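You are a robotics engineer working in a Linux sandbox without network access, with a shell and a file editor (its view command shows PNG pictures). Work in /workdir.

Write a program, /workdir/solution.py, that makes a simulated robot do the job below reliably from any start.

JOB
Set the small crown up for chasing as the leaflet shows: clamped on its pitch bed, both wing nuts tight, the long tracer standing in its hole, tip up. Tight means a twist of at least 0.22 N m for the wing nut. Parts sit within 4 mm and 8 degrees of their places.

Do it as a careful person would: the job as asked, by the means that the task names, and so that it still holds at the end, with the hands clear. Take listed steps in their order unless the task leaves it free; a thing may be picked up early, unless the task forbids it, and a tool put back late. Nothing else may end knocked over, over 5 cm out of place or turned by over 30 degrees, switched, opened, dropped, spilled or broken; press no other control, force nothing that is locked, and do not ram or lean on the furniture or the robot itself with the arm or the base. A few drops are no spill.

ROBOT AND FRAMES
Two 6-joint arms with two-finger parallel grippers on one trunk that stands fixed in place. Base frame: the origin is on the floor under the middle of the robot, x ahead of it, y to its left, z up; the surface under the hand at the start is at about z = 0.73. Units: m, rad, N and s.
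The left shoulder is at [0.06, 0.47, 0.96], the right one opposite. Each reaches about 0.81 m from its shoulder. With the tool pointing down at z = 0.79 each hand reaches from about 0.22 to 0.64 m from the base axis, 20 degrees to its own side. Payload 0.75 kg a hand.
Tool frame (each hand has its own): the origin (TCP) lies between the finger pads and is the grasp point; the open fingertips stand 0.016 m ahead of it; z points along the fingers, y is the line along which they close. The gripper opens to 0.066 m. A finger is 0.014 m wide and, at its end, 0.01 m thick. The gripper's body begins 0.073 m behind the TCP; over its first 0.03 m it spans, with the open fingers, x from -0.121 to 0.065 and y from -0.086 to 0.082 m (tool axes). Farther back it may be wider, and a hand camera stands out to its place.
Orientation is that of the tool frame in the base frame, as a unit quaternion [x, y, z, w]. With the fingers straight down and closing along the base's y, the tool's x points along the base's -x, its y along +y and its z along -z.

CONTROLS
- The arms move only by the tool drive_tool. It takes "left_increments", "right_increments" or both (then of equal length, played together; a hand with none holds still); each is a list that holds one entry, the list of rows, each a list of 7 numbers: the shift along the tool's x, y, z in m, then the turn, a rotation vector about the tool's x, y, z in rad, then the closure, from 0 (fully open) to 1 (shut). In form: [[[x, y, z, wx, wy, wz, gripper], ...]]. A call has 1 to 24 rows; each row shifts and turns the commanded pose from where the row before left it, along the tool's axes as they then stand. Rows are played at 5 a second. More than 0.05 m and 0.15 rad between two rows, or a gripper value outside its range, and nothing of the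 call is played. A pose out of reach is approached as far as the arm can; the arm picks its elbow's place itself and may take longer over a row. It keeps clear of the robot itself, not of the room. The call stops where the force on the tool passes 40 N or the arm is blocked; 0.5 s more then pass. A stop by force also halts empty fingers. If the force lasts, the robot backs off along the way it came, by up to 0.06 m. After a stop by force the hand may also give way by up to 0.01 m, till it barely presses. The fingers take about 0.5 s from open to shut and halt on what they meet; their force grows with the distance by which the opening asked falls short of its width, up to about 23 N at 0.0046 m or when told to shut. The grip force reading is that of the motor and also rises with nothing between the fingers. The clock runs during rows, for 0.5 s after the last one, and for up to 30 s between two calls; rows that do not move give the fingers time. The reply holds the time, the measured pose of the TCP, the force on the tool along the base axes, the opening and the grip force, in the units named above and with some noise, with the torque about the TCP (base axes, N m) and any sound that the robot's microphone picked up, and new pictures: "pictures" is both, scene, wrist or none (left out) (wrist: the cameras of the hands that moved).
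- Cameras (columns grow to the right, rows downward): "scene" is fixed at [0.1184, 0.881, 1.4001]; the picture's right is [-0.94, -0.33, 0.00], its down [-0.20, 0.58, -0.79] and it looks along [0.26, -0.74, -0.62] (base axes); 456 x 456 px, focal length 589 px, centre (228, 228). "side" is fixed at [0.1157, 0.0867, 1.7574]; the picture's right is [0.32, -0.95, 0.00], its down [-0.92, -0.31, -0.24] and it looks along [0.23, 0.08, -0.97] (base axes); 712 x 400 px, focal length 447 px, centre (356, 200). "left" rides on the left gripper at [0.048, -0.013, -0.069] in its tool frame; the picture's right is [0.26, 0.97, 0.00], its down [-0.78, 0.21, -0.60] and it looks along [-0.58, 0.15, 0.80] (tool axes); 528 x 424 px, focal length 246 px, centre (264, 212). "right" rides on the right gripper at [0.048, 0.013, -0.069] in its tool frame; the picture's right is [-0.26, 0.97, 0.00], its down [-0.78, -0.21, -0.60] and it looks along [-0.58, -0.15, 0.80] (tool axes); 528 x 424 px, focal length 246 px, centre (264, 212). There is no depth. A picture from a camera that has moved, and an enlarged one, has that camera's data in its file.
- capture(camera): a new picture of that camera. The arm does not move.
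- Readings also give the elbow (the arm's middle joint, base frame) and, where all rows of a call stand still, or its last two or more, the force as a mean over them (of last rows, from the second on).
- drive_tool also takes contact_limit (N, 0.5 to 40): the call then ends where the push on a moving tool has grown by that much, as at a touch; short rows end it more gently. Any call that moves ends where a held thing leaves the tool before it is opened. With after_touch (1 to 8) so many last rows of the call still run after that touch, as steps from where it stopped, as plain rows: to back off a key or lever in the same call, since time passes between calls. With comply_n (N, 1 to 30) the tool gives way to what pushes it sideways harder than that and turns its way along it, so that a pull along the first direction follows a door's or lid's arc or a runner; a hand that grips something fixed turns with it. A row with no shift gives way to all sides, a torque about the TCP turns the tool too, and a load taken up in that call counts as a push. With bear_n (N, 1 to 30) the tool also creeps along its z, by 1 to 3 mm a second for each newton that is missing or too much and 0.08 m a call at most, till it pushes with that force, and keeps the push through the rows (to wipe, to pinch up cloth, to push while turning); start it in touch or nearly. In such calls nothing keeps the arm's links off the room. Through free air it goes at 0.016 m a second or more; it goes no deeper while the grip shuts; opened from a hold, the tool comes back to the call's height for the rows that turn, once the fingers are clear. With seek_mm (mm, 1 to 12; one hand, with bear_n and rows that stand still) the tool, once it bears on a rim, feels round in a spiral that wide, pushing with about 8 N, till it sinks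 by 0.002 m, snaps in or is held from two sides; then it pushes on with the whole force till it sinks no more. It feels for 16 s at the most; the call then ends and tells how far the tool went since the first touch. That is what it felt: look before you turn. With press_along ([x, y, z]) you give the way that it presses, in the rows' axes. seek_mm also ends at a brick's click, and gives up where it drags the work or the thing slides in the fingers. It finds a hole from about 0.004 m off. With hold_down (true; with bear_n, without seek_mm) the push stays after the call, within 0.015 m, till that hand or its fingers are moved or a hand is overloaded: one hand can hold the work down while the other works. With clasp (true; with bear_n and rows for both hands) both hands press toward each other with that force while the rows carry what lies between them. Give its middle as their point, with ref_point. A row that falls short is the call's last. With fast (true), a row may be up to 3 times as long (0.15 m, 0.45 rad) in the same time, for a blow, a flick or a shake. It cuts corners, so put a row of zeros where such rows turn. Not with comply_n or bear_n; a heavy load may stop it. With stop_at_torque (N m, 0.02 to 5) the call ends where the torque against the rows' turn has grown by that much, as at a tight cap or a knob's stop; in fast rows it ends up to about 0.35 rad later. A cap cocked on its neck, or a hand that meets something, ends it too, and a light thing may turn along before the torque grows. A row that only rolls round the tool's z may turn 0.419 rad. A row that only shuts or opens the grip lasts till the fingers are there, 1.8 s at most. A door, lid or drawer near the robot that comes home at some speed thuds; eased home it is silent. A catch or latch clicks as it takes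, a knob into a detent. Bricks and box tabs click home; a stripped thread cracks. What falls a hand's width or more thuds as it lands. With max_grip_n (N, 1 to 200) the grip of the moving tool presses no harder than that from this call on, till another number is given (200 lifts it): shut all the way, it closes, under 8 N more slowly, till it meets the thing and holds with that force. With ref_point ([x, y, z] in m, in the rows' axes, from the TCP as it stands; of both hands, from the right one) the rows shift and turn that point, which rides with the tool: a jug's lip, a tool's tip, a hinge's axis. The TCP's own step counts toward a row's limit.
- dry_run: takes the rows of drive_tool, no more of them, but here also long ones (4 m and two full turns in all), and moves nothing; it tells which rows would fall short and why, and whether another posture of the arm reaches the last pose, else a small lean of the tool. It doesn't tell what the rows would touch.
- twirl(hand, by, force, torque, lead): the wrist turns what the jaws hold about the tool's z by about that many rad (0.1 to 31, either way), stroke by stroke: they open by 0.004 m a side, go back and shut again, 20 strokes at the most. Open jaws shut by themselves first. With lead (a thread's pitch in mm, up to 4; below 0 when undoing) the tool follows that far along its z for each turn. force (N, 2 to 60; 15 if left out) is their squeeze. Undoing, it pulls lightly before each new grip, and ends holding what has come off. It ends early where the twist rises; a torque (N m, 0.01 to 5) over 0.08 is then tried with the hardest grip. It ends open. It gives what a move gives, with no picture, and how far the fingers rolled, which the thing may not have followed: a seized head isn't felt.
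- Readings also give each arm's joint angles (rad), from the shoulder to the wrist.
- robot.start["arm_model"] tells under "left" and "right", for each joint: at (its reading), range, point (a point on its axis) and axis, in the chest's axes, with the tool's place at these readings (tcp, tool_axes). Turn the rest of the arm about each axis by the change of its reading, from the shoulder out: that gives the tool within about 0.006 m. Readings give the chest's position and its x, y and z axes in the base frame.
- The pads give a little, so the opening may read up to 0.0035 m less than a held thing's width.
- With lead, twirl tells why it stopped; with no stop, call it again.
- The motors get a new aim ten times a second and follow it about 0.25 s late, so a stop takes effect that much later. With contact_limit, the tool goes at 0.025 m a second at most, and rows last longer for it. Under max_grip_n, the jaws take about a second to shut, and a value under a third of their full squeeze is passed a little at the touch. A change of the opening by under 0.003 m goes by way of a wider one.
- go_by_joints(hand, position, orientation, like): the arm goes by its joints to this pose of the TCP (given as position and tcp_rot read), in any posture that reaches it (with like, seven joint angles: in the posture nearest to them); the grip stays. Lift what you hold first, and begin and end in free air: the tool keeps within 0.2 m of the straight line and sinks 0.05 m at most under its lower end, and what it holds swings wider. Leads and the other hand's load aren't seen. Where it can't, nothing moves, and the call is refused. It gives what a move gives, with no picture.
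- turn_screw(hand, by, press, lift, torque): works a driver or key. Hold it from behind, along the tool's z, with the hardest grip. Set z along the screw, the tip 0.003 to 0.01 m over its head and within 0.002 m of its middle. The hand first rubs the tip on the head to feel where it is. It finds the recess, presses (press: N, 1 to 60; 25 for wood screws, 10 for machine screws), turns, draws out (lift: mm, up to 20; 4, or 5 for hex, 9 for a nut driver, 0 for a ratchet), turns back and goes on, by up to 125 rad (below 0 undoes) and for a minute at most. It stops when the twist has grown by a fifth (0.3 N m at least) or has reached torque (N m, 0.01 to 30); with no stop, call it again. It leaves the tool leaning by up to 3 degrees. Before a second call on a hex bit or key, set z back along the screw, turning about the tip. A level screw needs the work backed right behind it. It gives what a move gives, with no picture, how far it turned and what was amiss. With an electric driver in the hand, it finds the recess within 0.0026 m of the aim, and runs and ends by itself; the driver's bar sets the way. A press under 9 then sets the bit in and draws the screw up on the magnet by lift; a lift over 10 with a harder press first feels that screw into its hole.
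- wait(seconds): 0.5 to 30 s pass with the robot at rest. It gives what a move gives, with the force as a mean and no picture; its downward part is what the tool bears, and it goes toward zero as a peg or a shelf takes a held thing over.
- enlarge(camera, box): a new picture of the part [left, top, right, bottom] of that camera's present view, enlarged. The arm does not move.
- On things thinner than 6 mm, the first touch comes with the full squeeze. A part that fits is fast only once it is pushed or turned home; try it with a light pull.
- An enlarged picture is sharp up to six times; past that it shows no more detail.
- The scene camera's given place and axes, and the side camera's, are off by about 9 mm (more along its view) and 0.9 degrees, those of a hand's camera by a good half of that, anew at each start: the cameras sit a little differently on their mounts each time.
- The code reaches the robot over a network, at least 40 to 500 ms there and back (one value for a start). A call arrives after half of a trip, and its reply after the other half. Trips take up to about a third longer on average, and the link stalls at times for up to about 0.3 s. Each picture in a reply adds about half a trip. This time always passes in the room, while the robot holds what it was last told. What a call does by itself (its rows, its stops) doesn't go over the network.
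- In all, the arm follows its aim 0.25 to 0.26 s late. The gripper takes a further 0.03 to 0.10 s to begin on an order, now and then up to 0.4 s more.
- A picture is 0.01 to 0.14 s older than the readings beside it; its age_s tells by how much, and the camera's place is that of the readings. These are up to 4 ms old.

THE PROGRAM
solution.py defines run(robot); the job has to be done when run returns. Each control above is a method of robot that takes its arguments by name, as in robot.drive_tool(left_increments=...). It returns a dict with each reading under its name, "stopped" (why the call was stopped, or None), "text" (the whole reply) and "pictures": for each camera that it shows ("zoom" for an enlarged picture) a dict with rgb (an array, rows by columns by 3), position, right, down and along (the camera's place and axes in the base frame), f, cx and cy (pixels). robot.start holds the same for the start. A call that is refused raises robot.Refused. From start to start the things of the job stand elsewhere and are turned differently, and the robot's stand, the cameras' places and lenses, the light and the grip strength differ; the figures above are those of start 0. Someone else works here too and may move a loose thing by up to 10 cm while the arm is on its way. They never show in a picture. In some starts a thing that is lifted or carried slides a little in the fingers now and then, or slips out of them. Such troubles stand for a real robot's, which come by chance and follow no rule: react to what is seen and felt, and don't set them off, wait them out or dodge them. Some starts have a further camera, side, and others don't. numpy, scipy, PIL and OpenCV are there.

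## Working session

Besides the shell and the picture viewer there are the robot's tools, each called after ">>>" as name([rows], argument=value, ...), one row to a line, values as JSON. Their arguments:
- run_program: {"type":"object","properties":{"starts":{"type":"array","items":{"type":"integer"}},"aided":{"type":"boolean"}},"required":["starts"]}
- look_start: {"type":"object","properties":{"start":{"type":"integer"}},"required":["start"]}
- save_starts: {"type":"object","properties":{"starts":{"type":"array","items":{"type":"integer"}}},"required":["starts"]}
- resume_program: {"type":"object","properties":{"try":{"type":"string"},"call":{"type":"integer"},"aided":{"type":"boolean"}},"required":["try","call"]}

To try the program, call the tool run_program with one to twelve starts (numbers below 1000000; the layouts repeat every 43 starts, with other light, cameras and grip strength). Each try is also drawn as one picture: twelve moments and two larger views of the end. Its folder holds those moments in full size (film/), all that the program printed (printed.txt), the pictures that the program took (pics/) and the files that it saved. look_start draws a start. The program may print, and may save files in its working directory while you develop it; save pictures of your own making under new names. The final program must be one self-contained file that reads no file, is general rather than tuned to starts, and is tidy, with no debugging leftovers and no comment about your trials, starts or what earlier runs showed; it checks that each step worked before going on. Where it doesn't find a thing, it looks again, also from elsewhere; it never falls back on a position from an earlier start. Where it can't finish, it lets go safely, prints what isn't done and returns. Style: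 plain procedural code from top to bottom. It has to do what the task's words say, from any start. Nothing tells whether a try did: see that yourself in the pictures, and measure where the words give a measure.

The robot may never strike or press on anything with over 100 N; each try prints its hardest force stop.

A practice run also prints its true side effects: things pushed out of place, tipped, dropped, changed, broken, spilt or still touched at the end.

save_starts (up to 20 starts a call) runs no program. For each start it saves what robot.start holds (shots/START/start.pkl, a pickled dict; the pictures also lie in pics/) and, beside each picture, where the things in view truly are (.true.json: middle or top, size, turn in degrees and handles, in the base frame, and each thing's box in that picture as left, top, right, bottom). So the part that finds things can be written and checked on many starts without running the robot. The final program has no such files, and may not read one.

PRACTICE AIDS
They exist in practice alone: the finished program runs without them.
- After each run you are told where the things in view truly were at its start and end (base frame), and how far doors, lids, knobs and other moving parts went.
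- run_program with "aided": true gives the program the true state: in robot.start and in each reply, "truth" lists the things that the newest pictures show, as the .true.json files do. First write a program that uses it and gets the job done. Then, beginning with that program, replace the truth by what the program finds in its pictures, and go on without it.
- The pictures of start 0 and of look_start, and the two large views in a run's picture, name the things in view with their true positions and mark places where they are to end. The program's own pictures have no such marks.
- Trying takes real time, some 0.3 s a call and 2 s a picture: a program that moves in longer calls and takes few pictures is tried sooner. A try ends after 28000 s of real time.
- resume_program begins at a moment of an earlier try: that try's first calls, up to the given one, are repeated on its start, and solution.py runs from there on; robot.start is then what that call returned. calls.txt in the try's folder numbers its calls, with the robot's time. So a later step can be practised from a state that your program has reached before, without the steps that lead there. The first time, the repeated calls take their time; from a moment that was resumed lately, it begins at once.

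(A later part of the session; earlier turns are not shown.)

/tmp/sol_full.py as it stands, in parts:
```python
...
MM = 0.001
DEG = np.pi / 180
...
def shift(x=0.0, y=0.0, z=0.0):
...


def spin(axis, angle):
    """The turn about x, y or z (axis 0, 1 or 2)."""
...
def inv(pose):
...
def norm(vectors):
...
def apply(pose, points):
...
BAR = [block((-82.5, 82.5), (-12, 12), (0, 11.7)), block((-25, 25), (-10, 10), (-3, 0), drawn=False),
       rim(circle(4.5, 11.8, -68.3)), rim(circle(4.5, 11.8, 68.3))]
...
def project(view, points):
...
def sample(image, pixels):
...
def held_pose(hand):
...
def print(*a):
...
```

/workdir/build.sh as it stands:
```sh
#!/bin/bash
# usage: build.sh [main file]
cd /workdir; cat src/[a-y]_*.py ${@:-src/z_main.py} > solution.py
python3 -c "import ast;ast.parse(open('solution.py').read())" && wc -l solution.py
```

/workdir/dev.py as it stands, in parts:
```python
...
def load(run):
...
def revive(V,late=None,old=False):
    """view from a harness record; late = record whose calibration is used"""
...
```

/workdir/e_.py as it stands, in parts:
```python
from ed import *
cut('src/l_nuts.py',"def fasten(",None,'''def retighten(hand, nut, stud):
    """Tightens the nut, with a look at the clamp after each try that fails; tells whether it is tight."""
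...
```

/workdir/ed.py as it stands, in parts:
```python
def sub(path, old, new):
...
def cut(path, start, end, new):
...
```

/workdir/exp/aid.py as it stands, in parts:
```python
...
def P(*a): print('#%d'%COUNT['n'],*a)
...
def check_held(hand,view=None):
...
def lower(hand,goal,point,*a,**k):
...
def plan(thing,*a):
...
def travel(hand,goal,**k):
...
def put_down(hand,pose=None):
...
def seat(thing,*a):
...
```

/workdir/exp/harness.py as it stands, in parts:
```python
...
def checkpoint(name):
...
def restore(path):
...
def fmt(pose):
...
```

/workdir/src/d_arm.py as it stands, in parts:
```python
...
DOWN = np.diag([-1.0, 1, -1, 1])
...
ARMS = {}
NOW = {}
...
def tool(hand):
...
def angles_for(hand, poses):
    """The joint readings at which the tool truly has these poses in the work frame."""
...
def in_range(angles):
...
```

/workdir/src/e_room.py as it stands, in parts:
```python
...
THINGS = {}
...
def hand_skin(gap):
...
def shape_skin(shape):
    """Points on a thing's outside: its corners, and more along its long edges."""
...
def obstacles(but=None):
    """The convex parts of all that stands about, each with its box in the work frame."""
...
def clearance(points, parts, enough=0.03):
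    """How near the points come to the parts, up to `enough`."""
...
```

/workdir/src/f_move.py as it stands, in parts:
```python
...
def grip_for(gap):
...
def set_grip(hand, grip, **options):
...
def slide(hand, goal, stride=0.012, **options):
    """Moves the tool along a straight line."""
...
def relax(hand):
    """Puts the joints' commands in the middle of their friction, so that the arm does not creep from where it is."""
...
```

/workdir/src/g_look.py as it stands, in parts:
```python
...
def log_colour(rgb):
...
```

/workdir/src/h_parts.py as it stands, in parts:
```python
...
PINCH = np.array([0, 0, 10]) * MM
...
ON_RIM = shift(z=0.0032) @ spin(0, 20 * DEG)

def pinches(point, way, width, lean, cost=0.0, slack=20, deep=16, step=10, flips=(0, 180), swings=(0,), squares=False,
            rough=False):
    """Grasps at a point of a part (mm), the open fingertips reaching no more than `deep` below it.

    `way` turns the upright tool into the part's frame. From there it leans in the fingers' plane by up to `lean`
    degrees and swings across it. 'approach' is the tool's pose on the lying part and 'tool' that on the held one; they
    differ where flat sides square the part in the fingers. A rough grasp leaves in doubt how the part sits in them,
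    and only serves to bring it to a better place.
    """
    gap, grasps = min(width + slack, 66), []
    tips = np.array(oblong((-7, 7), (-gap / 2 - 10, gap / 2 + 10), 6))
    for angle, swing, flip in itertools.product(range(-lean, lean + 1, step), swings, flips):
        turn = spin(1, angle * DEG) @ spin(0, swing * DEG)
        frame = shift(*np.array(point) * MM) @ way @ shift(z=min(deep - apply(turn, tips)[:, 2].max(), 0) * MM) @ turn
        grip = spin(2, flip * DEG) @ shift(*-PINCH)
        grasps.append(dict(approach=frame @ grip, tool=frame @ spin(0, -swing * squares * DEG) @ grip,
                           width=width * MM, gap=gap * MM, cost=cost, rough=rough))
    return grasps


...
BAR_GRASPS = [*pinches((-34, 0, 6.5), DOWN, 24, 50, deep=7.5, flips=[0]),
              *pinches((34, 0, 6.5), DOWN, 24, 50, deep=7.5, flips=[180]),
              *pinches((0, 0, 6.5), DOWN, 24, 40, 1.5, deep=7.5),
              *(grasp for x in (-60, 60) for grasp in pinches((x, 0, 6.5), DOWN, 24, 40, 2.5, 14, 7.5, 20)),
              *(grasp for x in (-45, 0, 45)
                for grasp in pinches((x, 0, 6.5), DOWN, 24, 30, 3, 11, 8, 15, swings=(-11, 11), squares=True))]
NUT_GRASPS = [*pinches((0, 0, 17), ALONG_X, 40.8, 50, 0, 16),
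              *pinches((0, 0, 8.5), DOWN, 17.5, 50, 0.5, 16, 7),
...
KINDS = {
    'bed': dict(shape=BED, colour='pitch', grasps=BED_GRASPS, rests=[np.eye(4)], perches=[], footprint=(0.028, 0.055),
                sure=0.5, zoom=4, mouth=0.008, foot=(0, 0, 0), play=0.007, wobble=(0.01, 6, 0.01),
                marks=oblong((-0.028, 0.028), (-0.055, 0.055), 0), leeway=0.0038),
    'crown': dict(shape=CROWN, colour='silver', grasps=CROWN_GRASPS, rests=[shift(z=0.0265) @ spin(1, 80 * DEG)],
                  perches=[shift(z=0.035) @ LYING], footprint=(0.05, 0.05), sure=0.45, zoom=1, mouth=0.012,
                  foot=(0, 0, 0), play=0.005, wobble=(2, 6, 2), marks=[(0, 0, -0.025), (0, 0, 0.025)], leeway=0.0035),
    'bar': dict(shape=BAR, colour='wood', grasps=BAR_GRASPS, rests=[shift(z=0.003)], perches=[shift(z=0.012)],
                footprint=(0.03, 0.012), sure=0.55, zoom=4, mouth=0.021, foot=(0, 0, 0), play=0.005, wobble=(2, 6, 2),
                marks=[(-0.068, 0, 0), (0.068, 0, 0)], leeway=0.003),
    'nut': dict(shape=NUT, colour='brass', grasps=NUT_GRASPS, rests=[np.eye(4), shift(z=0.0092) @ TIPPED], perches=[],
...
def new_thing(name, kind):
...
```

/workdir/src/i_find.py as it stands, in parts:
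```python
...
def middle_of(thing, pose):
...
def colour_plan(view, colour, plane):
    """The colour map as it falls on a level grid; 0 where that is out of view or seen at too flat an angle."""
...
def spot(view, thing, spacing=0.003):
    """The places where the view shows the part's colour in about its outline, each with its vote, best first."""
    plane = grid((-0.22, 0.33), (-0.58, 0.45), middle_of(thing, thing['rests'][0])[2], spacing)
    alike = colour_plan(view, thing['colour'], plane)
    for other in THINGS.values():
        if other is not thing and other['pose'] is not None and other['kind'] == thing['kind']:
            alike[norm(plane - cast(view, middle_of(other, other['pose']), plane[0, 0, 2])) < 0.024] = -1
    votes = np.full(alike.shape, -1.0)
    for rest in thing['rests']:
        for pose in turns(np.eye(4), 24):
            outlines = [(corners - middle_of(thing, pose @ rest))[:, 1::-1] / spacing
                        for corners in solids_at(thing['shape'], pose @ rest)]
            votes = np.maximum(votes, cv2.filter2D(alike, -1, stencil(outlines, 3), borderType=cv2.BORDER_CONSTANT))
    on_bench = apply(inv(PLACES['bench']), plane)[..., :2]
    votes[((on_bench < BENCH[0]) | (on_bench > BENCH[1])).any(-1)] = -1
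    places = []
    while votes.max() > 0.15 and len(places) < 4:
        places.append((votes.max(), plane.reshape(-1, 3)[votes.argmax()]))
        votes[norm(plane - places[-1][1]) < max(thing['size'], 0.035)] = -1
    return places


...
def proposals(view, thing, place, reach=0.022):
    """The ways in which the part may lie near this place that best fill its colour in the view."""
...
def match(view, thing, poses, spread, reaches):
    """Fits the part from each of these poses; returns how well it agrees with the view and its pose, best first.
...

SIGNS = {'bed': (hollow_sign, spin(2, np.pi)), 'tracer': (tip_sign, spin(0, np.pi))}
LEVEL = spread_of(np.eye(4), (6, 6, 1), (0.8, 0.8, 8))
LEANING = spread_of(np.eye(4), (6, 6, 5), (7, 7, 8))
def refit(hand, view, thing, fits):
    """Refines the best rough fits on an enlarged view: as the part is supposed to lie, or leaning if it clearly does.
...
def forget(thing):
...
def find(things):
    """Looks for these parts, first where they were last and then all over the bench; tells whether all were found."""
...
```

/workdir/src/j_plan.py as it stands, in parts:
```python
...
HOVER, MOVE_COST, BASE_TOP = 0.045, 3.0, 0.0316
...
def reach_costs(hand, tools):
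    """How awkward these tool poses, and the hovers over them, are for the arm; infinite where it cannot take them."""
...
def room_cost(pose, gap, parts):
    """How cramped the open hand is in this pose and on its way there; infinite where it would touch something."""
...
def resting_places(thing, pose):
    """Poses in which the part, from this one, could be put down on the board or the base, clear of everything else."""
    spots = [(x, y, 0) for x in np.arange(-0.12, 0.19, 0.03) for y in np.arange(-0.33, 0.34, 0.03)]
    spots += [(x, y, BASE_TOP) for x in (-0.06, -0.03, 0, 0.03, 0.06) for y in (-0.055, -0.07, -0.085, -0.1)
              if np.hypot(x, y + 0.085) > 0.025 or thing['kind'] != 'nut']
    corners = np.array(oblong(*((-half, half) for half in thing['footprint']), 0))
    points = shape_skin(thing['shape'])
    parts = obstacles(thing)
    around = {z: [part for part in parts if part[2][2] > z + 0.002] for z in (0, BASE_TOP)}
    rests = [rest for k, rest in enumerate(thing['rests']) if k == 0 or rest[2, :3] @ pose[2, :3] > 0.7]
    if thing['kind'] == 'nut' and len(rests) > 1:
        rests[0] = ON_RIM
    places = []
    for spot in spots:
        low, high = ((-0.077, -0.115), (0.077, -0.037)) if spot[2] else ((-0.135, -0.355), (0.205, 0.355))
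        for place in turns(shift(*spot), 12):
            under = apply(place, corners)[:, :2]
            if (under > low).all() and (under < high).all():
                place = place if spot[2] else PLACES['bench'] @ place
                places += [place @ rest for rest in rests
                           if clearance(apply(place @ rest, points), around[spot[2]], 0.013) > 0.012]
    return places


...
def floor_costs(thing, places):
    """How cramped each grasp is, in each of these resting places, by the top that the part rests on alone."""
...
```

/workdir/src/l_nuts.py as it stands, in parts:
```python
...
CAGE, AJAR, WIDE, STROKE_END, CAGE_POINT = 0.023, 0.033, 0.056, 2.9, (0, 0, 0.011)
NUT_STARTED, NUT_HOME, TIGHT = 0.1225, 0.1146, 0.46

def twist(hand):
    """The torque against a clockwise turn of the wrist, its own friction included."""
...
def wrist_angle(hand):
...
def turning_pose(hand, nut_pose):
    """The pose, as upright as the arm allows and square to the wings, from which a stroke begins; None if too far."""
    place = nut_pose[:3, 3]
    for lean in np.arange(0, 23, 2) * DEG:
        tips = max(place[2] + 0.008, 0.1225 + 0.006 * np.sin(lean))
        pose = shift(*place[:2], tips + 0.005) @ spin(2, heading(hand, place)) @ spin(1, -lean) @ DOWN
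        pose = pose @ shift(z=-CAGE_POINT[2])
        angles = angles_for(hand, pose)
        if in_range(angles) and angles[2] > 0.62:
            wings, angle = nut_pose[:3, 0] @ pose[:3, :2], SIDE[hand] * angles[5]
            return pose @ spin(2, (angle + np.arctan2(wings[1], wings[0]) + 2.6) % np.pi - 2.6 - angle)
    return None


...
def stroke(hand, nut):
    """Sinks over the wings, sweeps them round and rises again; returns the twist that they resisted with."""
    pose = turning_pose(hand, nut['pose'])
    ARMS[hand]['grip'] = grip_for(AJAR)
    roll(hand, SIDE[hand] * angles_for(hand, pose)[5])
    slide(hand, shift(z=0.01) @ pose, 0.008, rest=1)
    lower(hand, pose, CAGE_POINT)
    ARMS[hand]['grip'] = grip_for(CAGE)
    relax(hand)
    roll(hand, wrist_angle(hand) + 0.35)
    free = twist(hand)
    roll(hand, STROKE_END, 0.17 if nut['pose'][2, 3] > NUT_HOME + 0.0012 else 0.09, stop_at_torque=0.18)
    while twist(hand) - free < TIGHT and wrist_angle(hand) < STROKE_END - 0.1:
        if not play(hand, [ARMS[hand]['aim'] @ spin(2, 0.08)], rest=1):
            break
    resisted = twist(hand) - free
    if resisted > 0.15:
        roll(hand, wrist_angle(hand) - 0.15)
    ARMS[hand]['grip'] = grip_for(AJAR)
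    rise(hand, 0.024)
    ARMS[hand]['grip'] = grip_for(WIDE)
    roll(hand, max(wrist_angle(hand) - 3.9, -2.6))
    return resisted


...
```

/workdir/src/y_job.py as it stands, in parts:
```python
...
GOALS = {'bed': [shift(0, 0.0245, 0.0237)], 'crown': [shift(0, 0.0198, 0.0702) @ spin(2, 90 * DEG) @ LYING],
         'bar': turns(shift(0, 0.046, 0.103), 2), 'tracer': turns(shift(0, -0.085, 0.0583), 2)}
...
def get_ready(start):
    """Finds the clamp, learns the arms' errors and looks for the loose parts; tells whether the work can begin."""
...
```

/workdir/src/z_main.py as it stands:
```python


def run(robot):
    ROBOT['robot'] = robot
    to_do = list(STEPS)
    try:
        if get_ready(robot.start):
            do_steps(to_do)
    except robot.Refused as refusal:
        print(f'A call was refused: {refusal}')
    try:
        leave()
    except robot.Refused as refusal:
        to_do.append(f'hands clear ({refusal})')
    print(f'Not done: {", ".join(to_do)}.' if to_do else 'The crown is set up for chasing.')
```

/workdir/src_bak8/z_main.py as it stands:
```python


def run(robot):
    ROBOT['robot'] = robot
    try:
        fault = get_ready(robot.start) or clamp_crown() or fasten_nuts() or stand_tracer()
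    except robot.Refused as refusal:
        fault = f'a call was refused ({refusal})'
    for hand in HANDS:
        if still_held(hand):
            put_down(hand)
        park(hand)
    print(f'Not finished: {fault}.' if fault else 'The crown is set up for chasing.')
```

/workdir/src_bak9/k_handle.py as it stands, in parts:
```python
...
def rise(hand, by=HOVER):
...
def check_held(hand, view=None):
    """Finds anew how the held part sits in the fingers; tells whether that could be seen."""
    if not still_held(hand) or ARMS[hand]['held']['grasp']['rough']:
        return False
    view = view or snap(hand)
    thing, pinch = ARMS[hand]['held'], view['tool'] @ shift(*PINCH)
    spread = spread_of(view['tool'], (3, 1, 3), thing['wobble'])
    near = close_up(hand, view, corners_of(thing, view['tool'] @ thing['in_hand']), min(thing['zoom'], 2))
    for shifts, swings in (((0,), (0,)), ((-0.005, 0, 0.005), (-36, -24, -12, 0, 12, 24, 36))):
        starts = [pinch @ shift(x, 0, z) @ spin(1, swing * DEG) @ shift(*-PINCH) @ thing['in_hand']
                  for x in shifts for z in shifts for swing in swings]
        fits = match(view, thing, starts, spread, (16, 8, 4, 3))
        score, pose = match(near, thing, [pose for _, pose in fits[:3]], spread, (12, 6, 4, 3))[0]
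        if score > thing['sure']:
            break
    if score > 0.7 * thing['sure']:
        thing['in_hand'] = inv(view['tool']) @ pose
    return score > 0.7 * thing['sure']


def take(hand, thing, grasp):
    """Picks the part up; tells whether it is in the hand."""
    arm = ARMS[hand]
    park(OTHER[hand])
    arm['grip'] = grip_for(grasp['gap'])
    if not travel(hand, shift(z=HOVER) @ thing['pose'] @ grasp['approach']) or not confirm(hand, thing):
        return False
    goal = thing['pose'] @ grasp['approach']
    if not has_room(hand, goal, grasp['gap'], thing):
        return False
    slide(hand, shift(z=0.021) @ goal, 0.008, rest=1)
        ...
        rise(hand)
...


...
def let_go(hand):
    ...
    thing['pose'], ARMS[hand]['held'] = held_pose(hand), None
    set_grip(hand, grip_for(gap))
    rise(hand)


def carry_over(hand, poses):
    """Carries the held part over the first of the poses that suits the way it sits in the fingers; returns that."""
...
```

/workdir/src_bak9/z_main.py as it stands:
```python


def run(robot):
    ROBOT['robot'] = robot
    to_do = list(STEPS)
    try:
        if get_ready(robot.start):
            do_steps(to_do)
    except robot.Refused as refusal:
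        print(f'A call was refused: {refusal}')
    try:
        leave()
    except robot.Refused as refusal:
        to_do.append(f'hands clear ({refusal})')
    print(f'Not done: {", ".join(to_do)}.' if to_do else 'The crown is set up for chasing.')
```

```bash
cd /workdir && cat ed.py; cat > e1.py <<'E'
from ed import *
sub('src/i_find.py','''    alike = colour_plan(view, thing['colour'], plane)
    for other in''','''    alike = colour_plan(view, thing['colour'], plane)
    if thing['kind'] == 'nut':
        # A glint may leave no more than a ring of a nut's colour.
        alike = cv2.morphologyEx(np.where(alike == 0, -1, alike), cv2.MORPH_CLOSE, np.ones((5, 5)))
    for other in''')
cut('src/k_handle.py',"    for shifts, swings in (((0,), (0,))","def take(",'''    score, pose = 0.0, None
    for margin, shifts, swings in ((0, [0], [0]), (0.15, (-0.005, 0, 0.005), range(-36, 37, 12))):
        if score < thing['sure']:
            starts = [pinch @ shift(x, 0, z) @ spin(1, swing * DEG) @ shift(*-PINCH) @ thing['in_hand']
                      for x in shifts for z in shifts for swing in swings]
            fits = match(view, thing, starts, spread, (16, 8, 4, 3))
            best = match(near, thing, [start for _, start in fits[:3]], spread, (12, 6, 4, 3))[0]
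            score, pose = best if best[0] >= score + margin else (score, pose)
    if score > 0.7 * thing['sure']:
        thing['in_hand'] = inv(view['tool']) @ pose
    return score > 0.7 * thing['sure']


''')
sub('src/l_nuts.py','''        angles = angles_for(hand, pose)
        if in_range(angles) and angles[2] > 0.62:''','''        angles = angles_for(hand, pose)
        if in_range(angles) and angles[2] > 0.62 and in_range(angles_for(hand, pose @ shift(z=-HOVER))):''')
sub('src/l_nuts.py','''    while twist(hand) - free < TIGHT and wrist_angle(hand) < STROKE_END - 0.1:
        if not play(hand, [ARMS[hand]['aim'] @ spin(2, 0.08)], rest=1):
            break
    resisted = twist(hand) - free
''','''    resisted = twist(hand) - free
    for _ in range(8):
        if resisted < TIGHT and wrist_angle(hand) < STROKE_END - 0.1:
            play(hand, [ARMS[hand]['aim'] @ spin(2, 0.08)], rest=1)
            resisted = max(resisted, twist(hand) - free)
''')
sub('src/l_nuts.py','''    relax(hand)
''','''    relax(hand)
    if tool(hand)[2, 3] > pose[2, 3] + 0.004:
        lower(hand, pose, CAGE_POINT)
''')
sub('src/l_nuts.py','0.1146, 0.46','0.1146, 0.36')
# the bar on its edge
sub('src/h_parts.py','''

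def pinches(''','''ON_EDGE = spin(0, 90 * DEG)
# Let go at this slant, a bar that stood on its edge falls on its pad.
SLANT = shift(z=0.009) @ spin(0, 38 * DEG)


def pinches(''')
sub('src/h_parts.py','''swings=(-11, 11), squares=True))]
''','''swings=(-11, 11), squares=True)),
              *(dict(grasp, tool=SLANT @ grasp['tool']) for x in (-40, 0, 40)
                for grasp in pinches((x, 10, 5), inv(ON_EDGE) @ DOWN, 13, 20, 1, 13, 7, 20, rough=True))]
''')
sub('src/h_parts.py','''    'bar': dict(shape=BAR, colour='wood', grasps=BAR_GRASPS, rests=[shift(z=0.003)], perches=[shift(z=0.012)],
                footprint=(0.03, 0.012), sure=0.55, zoom=4, mouth=0.021, foot=(0, 0, 0), play=0.005, wobble=(2, 6, 2),
                marks=[(-0.068, 0, 0), (0.068, 0, 0)], leeway=0.003),''','''    'bar': dict(shape=BAR, colour='wood', grasps=BAR_GRASPS, rests=[shift(z=0.003), shift(z=0.012) @ ON_EDGE],
                perches=[shift(z=0.012)], footprint=(0.03, 0.012), sure=0.55, zoom=4, mouth=0.021, foot=(0, 0, 0),
                play=0.005, wobble=(2, 6, 2), marks=[(-0.068, 0, 0), (0.068, 0, 0)], leeway=0.003),''')
sub('src/j_plan.py','''    if thing['kind'] == 'nut' and len(rests) > 1:
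        rests[0] = ON_RIM
''','''    if len(rests) > 1:
        rests = {'nut': [ON_RIM, rests[1]], 'bar': rests[:1]}.get(thing['kind'], rests)
''')
sub('src/k_handle.py','''    set_grip(hand, grip_for(gap))
    rise(hand)
''','''    set_grip(hand, grip_for(gap))
    if thing['grasp']['rough']:
        slide(hand, tool(hand) @ shift(z=-0.02), 0.008)
    rise(hand)
''')
sub('src/i_find.py','''SIGNS = {'bed': (hollow_sign, spin(2, np.pi)), 'tracer': (tip_sign, spin(0, np.pi))}
''','''def pad_sign(view, pose):
    """For a bar on its edge: how much redder it is where its pad should be than on its other side."""
    if pose[2, 2] > 0.7:
        return 1.0
    rows = np.array([[(x, 8.5, z) for x in range(-20, 21, 4)] for z in (-2, 13.7)]) * MM
    redness = np.median(log_colour(sample(view['rgb'], project(view, apply(pose, rows))))[..., 0], 1)
    return 4 * (redness[0] - redness[1])


SIGNS = {'bed': (hollow_sign, spin(2, np.pi)), 'tracer': (tip_sign, spin(0, np.pi)),
         'bar': (pad_sign, shift(z=0.0117) @ spin(1, np.pi))}
''')
E
python3 e1.py; cat > an56.py <<'E'
# study again offline: kind, runs
from dev import *
import glob
kind=sys.argv[1]
for d in sorted(sum([glob.glob(f'runs/{p}*') for p in sys.argv[2:]],[])):
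    if not os.path.exists(d+'/log.pkl'): continue
    L,V=pickle.load(open(d+'/log.pkl','rb'))
    for k,v in enumerate(V):
        if 'study '+kind not in v.get('tags',[]) or not v.get('new') or v['fit'][1] is None: continue
        THINGS.clear()
        for n,p in v['things'].items(): new_thing(n,n.split()[-1])['pose']=p
        t=THINGS[kind]; u=V[k-1] if v['f']>300 else v
        view,near=[revive(dict(x,rgb=cv2.imdecode(x['rgb'],1))) for x in (u,v)]
        close_up=lambda *a: near
        sp=spot(view,t)
        if not sp: print(d[5:],v['n'],'no spot'); continue
        place=min(sp,key=lambda s:norm((s[1]-middle_of(t,v['fit'][1]))[:2]))[1]
        fits=match(view,t,proposals(view,t,place),LEVEL,(8,4,3))
        if not fits: print(d[5:],v['n'],'no fits'); continue
        _,sc,pose=refit(v['hand'],view,t,fits)
        e=lambda p:Rotation.from_matrix(p[:3,:3]).as_euler('xyz',degrees=True).round()
        print(d[5:],v['n'],'s%.2f'%sc,(middle_of(t,pose)*1e3).round(),e(pose),'sign %.2f'%SIGNS[kind][0](near,pose),'was',(middle_of(t,v['fit'][1])*1e3).round(),e(v['fit'][1]),[x.get('tilt') for x in v['truth'] or [] if x['name']=='clamp bar'])
E
python3 an56.py bar 042 041 2>&1 | cut -c1-170
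```

```text
def sub(path, old, new):
    s=open(path).read(); assert s.count(old)==1, (path, old, s.count(old)); open(path,'w').write(s.replace(old,new))
def cut(path, start, end, new):
    s=open(path).read(); a=s.index(start); b=s.index(end,a+1) if end else len(s); open(path,'w').write(s[:a]+new+s[b:])
Traceback (most recent call last):
  File "/workdir/an56.py", line 20, in <module>
    _,sc,pose=refit(v['hand'],view,t,fits)
              ~~~~~^^^^^^^^^^^^^^^^^^^^^^^
  File "/workdir/src/i_find.py", line 194, in refit
    near = close_up(hand, view, corners_of(thing, fits[0][1]), thing['zoom'])
  File "/workdir/src/g_look.py", line 113, in close_up
    return read_view(hand, call('enlarge', camera=hand, box=box)['pictures']['zoom'])
                           ~~~~^^^^^^^^^^^^^^^^^^^^^^^^^^^^^^^^^
  File "/workdir/src/f_move.py", line 9, in call
    reply = getattr(ROBOT['robot'], control)(**arguments)
                    ~~~~~^^^^^^^^^
KeyError: 'robot'
```

```bash
cd /workdir && sed -i 's/        close_up=lambda \*a: near/        refit.__globals__["close_up"]=lambda *a: near/' an56.py && python3 an56.py bar 042 041 2>&1 | cut -c1-170
```

```text
042_start102 52 s0.82 [  21. -189.   16.] [ 3. -1. -0.] sign 1.00 was [  21. -189.   16.] [ 3. -1. -0.] [0]
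042_start11 58 s0.84 [  21. -190.   15.] [ 0. -1.  0.] sign 1.00 was [  21. -190.   15.] [ 0. -1.  0.] [0]
042_start11 183 s0.68 [-34. -68.  38.] [   0.    1. -179.] sign 1.00 was [-34. -68.  38.] [   0.    1. -179.] [0]
042_start110 52 s0.77 [  28. -239.    6.] [  -1.    1. -171.] sign 1.00 was [  28. -239.    6.] [  -1.    1. -171.] [0]
042_start114 56 s0.77 [ 130. -233.    7.] [   0.   -1. -169.] sign 1.00 was [ 130. -233.    7.] [   0.   -1. -169.] [0]
042_start114 128 s0.84 [ 131. -233.    6.] [-0. -0. 11.] sign 1.00 was [ 131. -233.    6.] [-0. -0. 11.] [0]
042_start13 52 s0.85 [ 136. -139.    8.] [-0. -0. 83.] sign 1.00 was [ 136. -139.    8.] [-0. -0. 83.] [0]
042_start21 62 s0.84 [  41. -233.    7.] [  -2.    1. -177.] sign 1.00 was [  41. -233.    7.] [  -2.    1. -177.] [0]
042_start47 59 s0.84 [ -23. -297.    6.] [  1.   1. 143.] sign 1.00 was [ -23. -296.    6.] [  3.  -1. -37.] [0]
042_start61 60 s0.85 [ 104. -209.    7.] [   0.   -0. -145.] sign 1.00 was [ 104. -209.    7.] [   0.   -0. -145.] [0]
042_start61 191 s0.57 [ 100. -177.   17.] [   1.   -0. -120.] sign 1.00 was [ 100. -177.   17.] [   1.   -0. -120.] [18]
042_start61 194 s0.81 [ 103. -174.   13.] [ -16.   -4. -120.] sign 1.00 was [ 103. -174.   13.] [ -16.   -4. -120.] [18]
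042_start7 67 s0.77 [187. -72.   6.] [ 0. -1. 82.] sign 1.00 was [187. -72.   6.] [ 0. -1. 82.] [0]
042_start77 52 s0.79 [  14. -268.   10.] [-6. -3. 60.] sign 1.00 was [  14. -268.   10.] [-6. -3. 60.] [7]
042_start78 54 s0.83 [ -36. -251.    6.] [   2.    1. -160.] sign 1.00 was [ -36. -251.    6.] [   2.    1. -160.] [0]
042_start80 52 s0.81 [ -28. -268.   11.] [-0. -5. 96.] sign 1.00 was [ -28. -268.   11.] [-0. -5. 96.] [5]
042_start80 166 s0.82 [  -6. -244.   11.] [ 89.  -0. 136.] sign -0.43 was [   5. -249.    3.] [  2.  14. -38.] [90]
042_start80 169 s0.81 [  -6. -245.   12.] [ 90.   0. 136.] sign -0.87 was [  -2. -239.   16.] [ -4.  -0. -44.] [90]
042_start80 171 s0.81 [  -7. -246.   12.] [ 94.   0. 136.] sign -1.26 was [  -3. -251.    8.] [ -0.  -0. -40.] [90]
042_start80 183 s0.80 [  -4. -243.   12.] [ 90.   0. -44.] sign 1.26 was [  -4. -242.   16.] [  0.   0. 140.] [90]
042_start80 186 s0.81 [  -6. -245.   12.] [ 90.   0. 136.] sign -0.91 was [  -0. -239.   17.] [  4.   0. -44.] [90]
042_start80 188 s0.79 [  -7. -246.   11.] [ 94.   0. 136.] sign -1.25 was [  -3. -241.   16.] [  0.   0. 139.] [90]
042_start80 191 s0.80 [  -4. -243.   11.] [ 90.   0. -44.] sign 1.55 was [  -6. -253.    7.] [  3.   4. 136.] [90]
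042_start80 194 s0.80 [  -6. -245.   12.] [ 90.   0. 136.] sign -0.84 was [  -1. -240.   16.] [  4.   0. 136.] [90]
042_start80 196 s0.82 [  -4. -243.   12.] [ 87.   0. -44.] sign 1.23 was [  -3. -250.    8.] [  0.   0. 140.] [90]
042_start80 216 s0.81 [  -6. -245.   12.] [ 89.   0. 136.] sign -0.39 was [  -2. -241.    7.] [ -0.   0. 138.] [90]
042_start80 219 s0.80 [  -6. -245.   12.] [ 90.   0. 136.] sign -0.80 was [  -5. -235.    8.] [  4.   0. 136.] [90]
042_start80 222 s0.82 [  -7. -246.   11.] [ 94.   0. 136.] sign -1.49 was [  -1. -240.   17.] [  4.  -1. 136.] [90]
042_start80 225 s0.79 [  -6. -246.   11.] [ 92.   0. 136.] sign -1.57 was [   1. -243.   10.] [  0.  -2. -44.] [90]
042_start80 228 s0.81 [  -6. -245.   12.] [ 90.   0. 136.] sign -0.84 was [  -5. -235.    8.] [  4.  -0. 136.] [90]
042_start80 230 s0.82 [  -7. -246.   11.] [ 94.   0. 136.] sign -1.23 was [  -3. -242.   16.] [  0.   0. 139.] [90]
042_start80 232 s0.78 [  -5. -243.   12.] [ 90.  -0. -44.] sign 0.66 was [  -1. -242.    7.] [  0.  -0. 136.] [90]
042_start80 236 s0.81 [  -6. -245.   12.] [ 90.   0. 136.] sign -0.83 was [  -5. -235.    8.] [ -4.   0. -44.] [90]
042_start80 239 s0.83 [  -7. -246.   11.] [ 95.   0. 136.] sign -1.50 was [  -2. -240.   14.] [ -3.  -1. -44.] [90]
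042_start80 256 s0.81 [  -4. -243.   11.] [ 90.  -0. -44.] sign 1.27 was [  -1. -240.   16.] [  0.  -0. -44.] [90]
042_start80 259 s0.81 [  -6. -245.   12.] [ 90.   0. 136.] sign -0.72 was [  -5. -236.    7.] [  8.   0. 136.] [90]
042_start80 261 s0.82 [  -5. -243.   12.] [ 88.   0. -44.] sign 1.23 was [  -7. -246.   16.] [ -0.   0. -41.] [90]
042_start80 265 s0.81 [  -5. -244.   12.] [ 84.  -1. -44.] sign 0.70 was [  -1. -240.   16.] [  0.  -0. 136.] [90]
042_start80 269 s0.80 [  -6. -245.   12.] [ 90.   0. 136.] sign -0.78 was [  -5. -235.    8.] [  4.  -0. 136.] [90]
042_start80 272 s0.83 [  -7. -246.   11.] [ 95.   0. 136.] sign -1.49 was [  -1. -240.   16.] [ -3.   0. -44.] [90]
```

```bash
cd /workdir && ls exp | tr '\n' ' '; cat > exp/r80.py <<'E'
def main(robot):
    restore('042_start80/ck_crown.pkl'); NOW.update(robot.start)
    for t in THINGS.values(): t.update(KINDS[t['kind']])
    print('RESULT', seat(THINGS['bar'], GOALS['bar']))
E
./build.sh exp/harness.py exp/aid.py exp/r80.py
```

```text
aid.py e1.py e10.py e11.py e12.py e13.py e14.py e15.py e16.py e17.py e2.py e20.py e21.py e3.py e4.py e40.py e5.py e6.py e7.py e8.py e9.py full.py harness.py part1.py 2000 solution.py
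```

>>> resume_program(try="042_start80", call=160, aided=true)

```text
start 80: the program ran to its end; ended at 349 s after 65 calls; force stops 0; side effects: none; picture: runs/043_start80/film.png
truly, at the start (base frame, m): pitch bed middle [0.602, 0.362, 0.76], turned 34.0 degrees; small pitch-filled crown middle [0.427, 0.297, 0.78], turned 0.0 degrees; clamp bar middle [0.439, -0.216, 0.757], turned -174.0 degrees; long tracer middle [0.6, -0.233, 0.764], turned -90.0 degrees; wing nut middle [0.519, -0.218, 0.756], turned -121.0 degrees; wing nut middle [0.576, -0.285, 0.756], turned 162.0 degrees; chasing clamp middle [0.467, 0.052, 0.807], turned -90.0 degrees; grey work board middle [0.502, 0.052, 0.747], turned -90.0 degrees
truly, at the end (base frame, m): pitch bed middle [0.467, 0.077, 0.784], turned -90.0 degrees; small pitch-filled crown middle [0.433, 0.372, 0.774], turned -2.0 degrees; clamp bar middle [0.467, 0.098, 0.852], turned 90.0 degrees; long tracer middle [0.6, -0.233, 0.764], turned -90.0 degrees; wing nut middle [0.519, -0.218, 0.756], turned -121.0 degrees; wing nut middle [0.576, -0.285, 0.756], turned 162.0 degrees; chasing clamp middle [0.467, 0.052, 0.807], turned -90.0 degrees; grey work board middle [0.502, 0.052, 0.747], turned -90.0 degrees; leaflet middle [0.818, -0.025, 0.863], turned -91.0 degrees
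RESULT left
```

```bash
cd /workdir && cat > exp/edge.py <<'E'
def main(robot):
    get_ready(robot.start); checkpoint('ready')
    bar = THINGS['bar']
    tilt = lambda: [t.get('tilt') for t in TRUTH['last'] if t['name'] == 'clamp bar']
    for k in range(6):
        if not find([bar]): break
        P('bar is', fmt(bar['pose']), tilt())
        if bar['pose'][2, 2] < .7: break
        move = plan(bar, GOALS['bar']); hand = move['hand']
        if not take(hand, bar, bar['grasps'][move['grasp']]) or not check_held(hand): continue
        grip = inv(bar['in_hand']); parts = obstacles(bar); pts = shape_skin(BAR)
        places = [p for p in resting_places(bar, bar['taken']) if p[2, 3] < .01 and -0.08 < p[0, 3] < .15 and abs(p[1, 3]) < .3
                  and clearance(apply(p, pts), [q for q in parts if q[2][2] > .002], .05) > .035]
        best = None
        for h in (.03, .04, .05, .06, .07):
            for p in places:
                for s in (72, -72):
                    t = shift(z=h) @ p @ spin(0, s * DEG) @ grip
                    if best is None and in_range(angles_for(hand, np.array([t, shift(z=HOVER) @ t]))).all() and clearance(apply(t, hand_skin(.04)), parts) > .004: best = t
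        P('drop', best is not None and fmt(best @ bar['in_hand']))
        if best is None or not travel(hand, shift(z=HOVER) @ best): put_down(hand); continue
        slide(hand, best, .008, rest=1)
        bar['pose'], ARMS[hand]['held'] = held_pose(hand), None
        set_grip(hand, grip_for(.036)); slide(hand, tool(hand) @ shift(z=-.03), .008); rise(hand); forget(bar); bar['last'][2] = .01
    checkpoint('edge')
    print('RESULT', tilt(), seat(bar, GOALS['bar']), tilt())
E
./build.sh exp/harness.py exp/aid.py exp/edge.py
```

```text
2022 solution.py
```

>>> run_program(starts=[80,47,3], aided=true)

```text
start 80: the program ran to its end; ended at 422 s after 297 calls; force stops 0; side effects: none; picture: runs/044_start80/film.png
truly, at the start (base frame, m): pitch bed middle [0.602, 0.362, 0.76], turned 34.0 degrees; small pitch-filled crown middle [0.427, 0.297, 0.78], turned 0.0 degrees; clamp bar middle [0.439, -0.216, 0.757], turned -174.0 degrees; long tracer middle [0.6, -0.233, 0.764], turned -90.0 degrees; wing nut middle [0.519, -0.218, 0.756], turned -121.0 degrees; wing nut middle [0.576, -0.285, 0.756], turned 162.0 degrees; chasing clamp middle [0.467, 0.052, 0.807], turned -90.0 degrees; grey work board middle [0.502, 0.052, 0.747], turned -90.0 degrees
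truly, at the end (base frame, m): pitch bed middle [0.602, 0.362, 0.76], turned 35.0 degrees; small pitch-filled crown middle [0.426, 0.297, 0.78], turned 0.0 degrees; clamp bar middle [0.467, 0.098, 0.852], turned -90.0 degrees; long tracer middle [0.6, -0.233, 0.764], turned -90.0 degrees; wing nut middle [0.519, -0.218, 0.756], turned -121.0 degrees; wing nut middle [0.576, -0.285, 0.756], turned 162.0 degrees; chasing clamp middle [0.467, 0.052, 0.807], turned -90.0 degrees; grey work board middle [0.502, 0.052, 0.747], turned -90.0 degrees; leaflet middle [0.818, -0.025, 0.863], turned -91.0 degrees
RESULT [16] left [0]

start 47: the program ran to its end; ended at 464 s after 253 calls; force stops 0; side effects: none; picture: runs/044_start47/film.png
truly, at the start (base frame, m): pitch bed middle [0.41, 0.304, 0.76], turned -83.0 degrees; small pitch-filled crown middle [0.327, 0.247, 0.78], turned 0.0 degrees; clamp bar middle [0.343, -0.295, 0.752], turned -126.0 degrees; long tracer middle [0.5, -0.283, 0.764], turned -90.0 degrees; wing nut middle [0.481, -0.345, 0.756], turned 71.0 degrees; wing nut middle [0.497, -0.185, 0.756], turned 99.0 degrees; chasing clamp middle [0.367, 0.002, 0.807], turned -90.0 degrees; grey work board middle [0.402, 0.002, 0.747], turned -90.0 degrees; leaflet middle [0.716, 0.057, 0.863], turned -93.0 degrees
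truly, at the end (base frame, m): pitch bed middle [0.41, 0.304, 0.76], turned -83.0 degrees; small pitch-filled crown middle [0.326, 0.247, 0.78], turned 0.0 degrees; clamp bar middle [0.367, 0.048, 0.852], turned -90.0 degrees; long tracer middle [0.5, -0.283, 0.764], turned -90.0 degrees; wing nut middle [0.481, -0.345, 0.756], turned 71.0 degrees; wing nut middle [0.497, -0.185, 0.756], turned 99.0 degrees; chasing clamp middle [0.367, 0.002, 0.807], turned -90.0 degrees; grey work board middle [0.402, 0.002, 0.747], turned -90.0 degrees; blue name plate middle [0.367, 0.505, 0.766], turned -90.0 degrees; red name plate middle [0.415, 0.505, 0.766], turned -90.0 degrees; yellow name plate middle [0.463, 0.505, 0.766], turned -90.0 degrees; plate block middle [0.415, 0.505, 0.74], turned -90.0 degrees; leaflet middle [0.716, 0.057, 0.863], turned -93.0 degrees; divider middle [0.615, 0.478, 0.768], turned -90.0 degrees; blue checked cloth middle [0.453, 0.681, 0.747]; divider middle [0.615, 0.522, 0.768], turned -90.0 degrees
RESULT [0] right [0]

start 3: the program ran to its end; ended at 530 s after 294 calls; force stops 0; side effects: none; picture: runs/044_start3/film.png
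truly, at the start (base frame, m): pitch bed middle [0.498, 0.236, 0.76], turned 175.0 degrees; small pitch-filled crown middle [0.377, 0.297, 0.78], turned 0.0 degrees; clamp bar middle [0.437, -0.138, 0.761], turned -90.0 degrees; long tracer middle [0.55, -0.233, 0.764], turned -90.0 degrees; wing nut middle [0.356, -0.27, 0.756], turned 34.0 degrees; wing nut middle [0.621, -0.103, 0.756], turned -128.0 degrees; chasing clamp middle [0.417, 0.052, 0.807], turned -90.0 degrees; grey work board middle [0.452, 0.052, 0.747], turned -90.0 degrees
truly, at the end (base frame, m): pitch bed middle [0.498, 0.236, 0.76], turned 175.0 degrees; small pitch-filled crown middle [0.376, 0.297, 0.78], turned 0.0 degrees; clamp bar middle [0.417, 0.098, 0.852], turned -90.0 degrees; long tracer middle [0.55, -0.233, 0.764], turned -90.0 degrees; wing nut middle [0.356, -0.27, 0.756], turned 34.0 degrees; wing nut middle [0.621, -0.103, 0.756], turned -128.0 degrees; chasing clamp middle [0.417, 0.052, 0.807], turned -90.0 degrees; grey work board middle [0.452, 0.052, 0.747], turned -90.0 degrees; leaflet middle [0.77, 0.081, 0.863], turned -87.0 degrees
RESULT [0] left [0]
```

```bash
cd /workdir && for s in 80 47 3; do echo == $s; grep -E "bar is|drop|plan|FAIL|LOST|SEAT|STOP|BACK|study bar|rough" runs/044_start$s/dev.txt | cut -c1-170; done
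```

```text
== 80
#52  study bar s0.79 [ -28.3 -267.4    6.8] [-0.2 -4.7 95.8] T[-0.2  0.2 -0.8] y-174.0 t5
#61 bar is [ -28.3 -267.4    6.8] [-0.2 -4.7 95.8] [5]
#61 plan bar ('right', 'g5 w24 l5>0', '[-30.  -70.   34.6] [  0.   0. 120.]', False, 6.1) 2.3s
#75 drop False
#75  put_down BACK
#88 bar is [ -28.6 -267.1    7.6] [-0.7 -4.8 95.9] [5]
#88 plan bar ('right', 'g5 w24 l5>0', '[-30.  -70.   34.6] [  0.   0. 120.]', False, 6.1) 1.9s
#102 drop False
#102  put_down BACK
#115 bar is [ -28.9 -267.2    7.9] [-1.1 -4.8 96.5] [5]
#115 plan bar ('right', 'g5 w24 l5>0', '[-30.  -70.   34.6] [  0.   0. 120.]', False, 6.1) 2.3s
#129 drop False
#129  put_down BACK
#143 bar is [ -29.4 -265.8    7.9] [-1.2 -4.8 96.4] [5]
#143 plan bar ('right', 'g5 w24 l5>0', '[-30.  -70.   34.6] [  0.   0. 120.]', False, 6.1) 1.9s
#157 drop False
#157  put_down BACK
#171 bar is [ -31.1 -265.9    7.9] [-1.1 -4.8 96.7] [17]
#171 plan bar ('right', 'g5 w24 l5>0', '[-30.  -70.   34.6] [  0.   0. 120.]', False, 6.1) 2.1s
#187 drop False
#187  put_down BACK
#201 bar is [ -32.1 -265.8    7.1] [-13.5  -2.5  96.7] [18]
#201 plan bar ('right', 'g16 w24 l14>0', '[-30.  -70.   34.6] [  0.   0. -60.]', False, 6.5) 2.1s
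#216 drop False
#216  put_down BACK
#229 plan bar ('right', 'g68 w24 l18>0', '[-30.  -70.   34.6] [  0.   0. 120.]', False, 9.1) 2.6s
#261 plan bar ('left', 'g16 w24 l0>0', '[  0.  46. 103.] [  0.   0. 180.]', True, 3.0) 0.0s
#297 SEAT bar left t 421.9
== 47
#59  study bar s0.84 [ -22.9 -296.7    2.1] [  1.    1.2 143.3] T[ 1.1  0.4 -0.5] y-126.0 t0
#68 bar is [ -22.9 -296.7    2.1] [  1.    1.2 143.3] [0]
#68 plan bar ('right', 'g4 w24 l9>10', '[  0.  46. 103.] [0. 0. 0.]', True, 3.6) 0.0s
#82 drop [ -60. -270.   43.] [-72.   0. 150.]
#93  study bar s0.80 [ -48.5 -263.7    1.8] [  2.2   1.3 157.7] T[ 0.4  0.5 -0.8] y-112.0 t0
#93 bar is [ -48.5 -263.7    1.8] [  2.2   1.3 157.7] [0]
#93 plan bar ('right', 'g4 w24 l9>10', '[  0.  46. 103.] [0. 0. 0.]', True, 3.9) 0.0s
#106 drop [ -60. -270.   43.] [-72.   0. 150.]
#117  study bar s0.78 [ -48.4 -263.6    1.6] [ -1.8  -1.6 -21.5] T[ 0.5  0.5 -1. ] y-111.0 t0
#117 bar is [ -48.4 -263.6    1.6] [ -1.8  -1.6 -21.5] [0]
#117 plan bar ('right', 'g17 w24 l9>10', '[  0.  46. 103.] [  0.   0. 180.]', True, 3.8) 0.0s
#130 drop [ -60. -270.   43.] [ 72.   0. -30.]
#141  study bar s0.79 [ -48.5 -265.4    1.9] [  5.    1.2 156.5] T[ 0.5 -0.  -0.8] y-113.0 t0
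#141 bar is [ -48.5 -265.4    1.9] [  5.    1.2 156.5] [0]
#141 plan bar ('right', 'g66 w24 l15>15', '[  0.  46. 103.] [0. 0. 0.]', True, 8.0) 2.9s
#156 drop [ -60. -270.   43.] [72.  0.  0.]
#164  study bar s0.80 [ -59.3 -273.3    3.1] [ -0.2  -0.3 175. ] T[0.7 0.7 0.5] y85.0 t0
#164 bar is [ -59.3 -273.3    3.1] [ -0.2  -0.3 175. ] [0]
#164 plan bar ('right', 'g4 w24 l10>10', '[  0.  46. 103.] [0. 0. 0.]', True, 3.5) 0.0s
#177 drop [ -60. -270.   53.] [72.  0.  0.]
#185  study bar s0.83 NONE [ -61. -259.    7.] T[ -64 -261    7] y-101.0 t0
#188  study bar s0.79 [ -63.1 -260.5    2.6] [  0.2   0.8 -11.3] T[ 0.9  0.5 -0. ] y-101.0 t0
#188 bar is [ -63.1 -260.5    2.6] [  0.2   0.8 -11.3] [0]
#188 plan bar ('right', 'g4 w24 l9>10', '[  0.  46. 103.] [0. 0. 0.]', True, 3.5) 0.0s
#201 drop [ -60. -270.   53.] [72.  0.  0.]
#210  study bar s0.83 NONE [ -58. -259.    7.] T[ -62 -260    7] y-103.0 t0
#213  study bar s0.81 [ -61.3 -260.2    2.5] [  0.2   0.9 -12.7] T[ 0.7 -0.2 -0.1] y-103.0 t0
#213 plan bar ('right', 'g4 w24 l9>10', '[  0.  46. 103.] [0. 0. 0.]', True, 3.5) 0.0s
#253 SEAT bar right t 463.5
== 3
#54  study bar s0.79 [  20.  -189.8   11.8] [-0.2 -0.7 -0.2] T[-0.1  0.2  0.2] y-90.0 t0
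#63 bar is [  20.  -189.8   11.8] [-0.2 -0.7 -0.2] [0]
#63 plan bar ('right', 'g16 w24 l1>0', '[-30.  -70.   34.6] [  0.   0. 120.]', False, 6.1) 2.2s
#75 drop False
#75  put_down BACK
#88 bar is [  19.7 -190.2   12.5] [-0.3 -0.   0. ] [0]
#88 plan bar ('right', 'g16 w24 l0>0', '[-30.  -70.   34.6] [  0.   0. 120.]', False, 6.1) 1.7s
#101 drop False
#101  put_down BACK
#114 bar is [  19.7 -189.9   12.8] [-0.3 -0.1  0.1] [0]
#114 plan bar ('right', 'g5 w24 l0>0', '[-30.  -70.   34.6] [0. 0. 0.]', False, 6.1) 2.1s
#127 drop False
#127  put_down BACK
#141 bar is [  19.3 -190.9   12. ] [-0.7 -0.2 -0.1] [0]
#141 plan bar ('right', 'g5 w24 l1>0', '[-30.  -70.   34.6] [0. 0. 0.]', False, 6.4) 2.2s
#153 drop False
#153  put_down BACK
#165 bar is [  20.5 -189.9   12.2] [-0.6 -0.2 -0.4] [0]
#165 plan bar ('right', 'g16 w24 l1>0', '[-30.  -70.   34.6] [  0.   0. 120.]', False, 6.1) 1.9s
#178 drop False
#178  put_down BACK
#192 bar is [  20.  -189.5   12.4] [-0.1 -0.  -0.5] [0]
#192 plan bar ('right', 'g16 w24 l0>0', '[-30.  -70.   34.6] [  0.   0. 120.]', False, 6.2) 1.7s
#205 drop False
#205  put_down BACK
#221 plan bar ('right', 'g5 w24 l0>0', '[-30.  -70.   34.6] [0. 0. 0.]', False, 6.2) 1.6s
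#253 plan bar ('left', 'g5 w24 l0>0', '[  0.  46. 103.] [0. 0. 0.]', True, 3.0) 0.0s
#294 SEAT bar left t 528.3
```

```bash
cd /workdir && cat > an57.py <<'E'
from dev import *
for run in ('044_start80','044_start47','044_start3'):
    a,t,n,_,_=pickle.load(open(f'runs/{run}/ck_ready.pkl','rb')); ARMS.update(a); THINGS.clear(); THINGS.update(t); NOW.update(n)
    bar=THINGS['bar']; parts=obstacles(bar); hand='right'; out=[]
    for k,g in enumerate(BAR_GRASPS):
        if g['rough'] or abs(apply(g['tool'],PINCH)[0])<.055: continue
        t0=bar['pose']@g['approach']
        if reach_costs(hand,t0[None])[0]==np.inf or room_cost(t0,g['gap'],parts)==np.inf: continue
        for y in np.arange(-.34,-.14,.04):
            for yaw in (0,30,-30,180,150,210):
                for s in (78,-78,88,-88):
                    p=shift(-.11,y,.014)@spin(2,yaw*DEG)@spin(0,s*DEG); tl=p@g['tool']
                    if in_range(angles_for(hand,np.array([tl,shift(z=HOVER)@tl]))).all() and clearance(apply(tl,hand_skin(.04)),parts)>.003: out.append((k,round(y,2),yaw,s))
    print(run,len(out),out[:12])
a,t,n,_,_=pickle.load(open('runs/042_start80/ck_crown.pkl','rb')); ARMS.update(a); THINGS.clear(); THINGS.update(t); NOW.update(n)
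bar=THINGS['bar']; bar.update(KINDS['bar']); bar['pose']=shift(-.004,-.243,.012)@spin(2,-44*DEG)@ON_EDGE@shift(z=-.00435)
import time; t0=time.time(); m=plan(bar,GOALS['bar']); print(m,time.time()-t0)
if m: g=bar['grasps'][m['grasp']]; print(g, m['pose']@g['tool'])
E
python3 an57.py
```

```text
044_start80 24 [(42, np.float64(-0.34), 0, 78), (42, np.float64(-0.34), 0, -78), (42, np.float64(-0.3), 0, 78), (42, np.float64(-0.3), 0, -78), (42, np.float64(-0.26), 0, 78), (42, np.float64(-0.26), 0, -78), (42, np.float64(-0.22), 0, 78), (42, np.float64(-0.18), 0, 78), (44, np.float64(-0.34), -30, 78), (44, np.float64(-0.3), -30, 78), (44, np.float64(-0.26), -30, 78), (47, np.float64(-0.34), -30, 78)]
044_start47 0 []
044_start3 0 []
None 1.4180269241333008
```

```bash
cd /workdir && cat > an58.py <<'E'
from dev import *
a,t,n,_,_=pickle.load(open('runs/042_start80/ck_crown.pkl','rb')); ARMS.update(a); THINGS.clear(); THINGS.update(t); NOW.update(n)
bar=THINGS['bar']; bar.update(KINDS['bar']); bar['pose']=shift(-.004,-.243,.012)@spin(2,-44*DEG)@ON_EDGE@shift(z=-.00435)
parts=obstacles(bar); places=np.array(resting_places(bar,bar['pose'])); fc=np.array(floor_costs(bar,list(places)))
for k,g in enumerate(BAR_GRASPS):
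    if g['rough']:
        t0=bar['pose']@g['approach']; rc=reach_costs('right',places@g['tool'])
        print(k,reach_costs('right',t0[None]),room_cost(t0,g['gap'],parts),'put',np.isfinite(rc).sum(),rc.min(),fc[:,k].min(), apply(places[0]@g['tool'],hand_skin(g['gap']))[:,2].min(),apply(t0,(0,0,.016)))
E
python3 an58.py
```

```text
120 [0.249] 0 put 85 1.8568652034516284 inf -0.0028612579013446125 [-0.032 -0.217  0.017]
121 [0.249] 0 put 91 1.8568652034516284 inf -0.0028612579013445986 [-0.032 -0.217  0.017]
122 [0.] 0 put 90 1.6809908226597143 inf 0.0002784523363816363 [-0.033 -0.216  0.016]
123 [0.] 0 put 88 1.6809908226597143 inf 0.0002784523363816363 [-0.033 -0.216  0.016]
124 [0.249] 0 put 95 1.8568652034516284 inf -0.0028612579013446125 [-0.035 -0.214  0.017]
125 [0.249] 0 put 90 1.8568652034516284 inf -0.0028612579013445986 [-0.035 -0.214  0.017]
126 [0.249] 0 put 85 1.8568652034516284 inf -0.0028612579013446125 [-0.003 -0.245  0.017]
127 [0.249] 0 put 95 1.8568652034516284 inf -0.0028612579013445986 [-0.003 -0.245  0.017]
128 [0.] 0 put 90 1.6809908226597143 inf 0.0002784523363816363 [-0.004 -0.243  0.016]
129 [0.] 0 put 89 1.6809908226597143 inf 0.0002784523363816363 [-0.004 -0.243  0.016]
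130 [0.249] 0 put 93 1.8568652034516284 inf -0.0028612579013446125 [-0.006 -0.242  0.017]
131 [0.249] 0 put 91 1.8568652034516284 inf -0.0028612579013445986 [-0.006 -0.242  0.017]
132 [0.249] 0.002209044313380051 put 87 1.8568652034516284 inf -0.0028612579013446125 [ 0.026 -0.273  0.017]
133 [0.249] 0 put 99 1.8568652034516284 inf -0.0028612579013445986 [ 0.026 -0.273  0.017]
134 [0.] 0.09143349126704123 put 99 1.6809908226597143 inf 0.0002784523363816363 [ 0.024 -0.271  0.016]
135 [0.] 0.10037354497777803 put 96 1.6809908226597143 inf 0.0002784523363816363 [ 0.024 -0.271  0.016]
136 [0.249] 0.28016624016865865 put 87 1.8568652034516284 inf -0.0028612579013446125 [ 0.023 -0.27   0.017]
137 [0.249] 0.2592265463704169 put 86 1.8568652034516284 inf -0.0028612579013445986 [ 0.023 -0.27   0.017]
```

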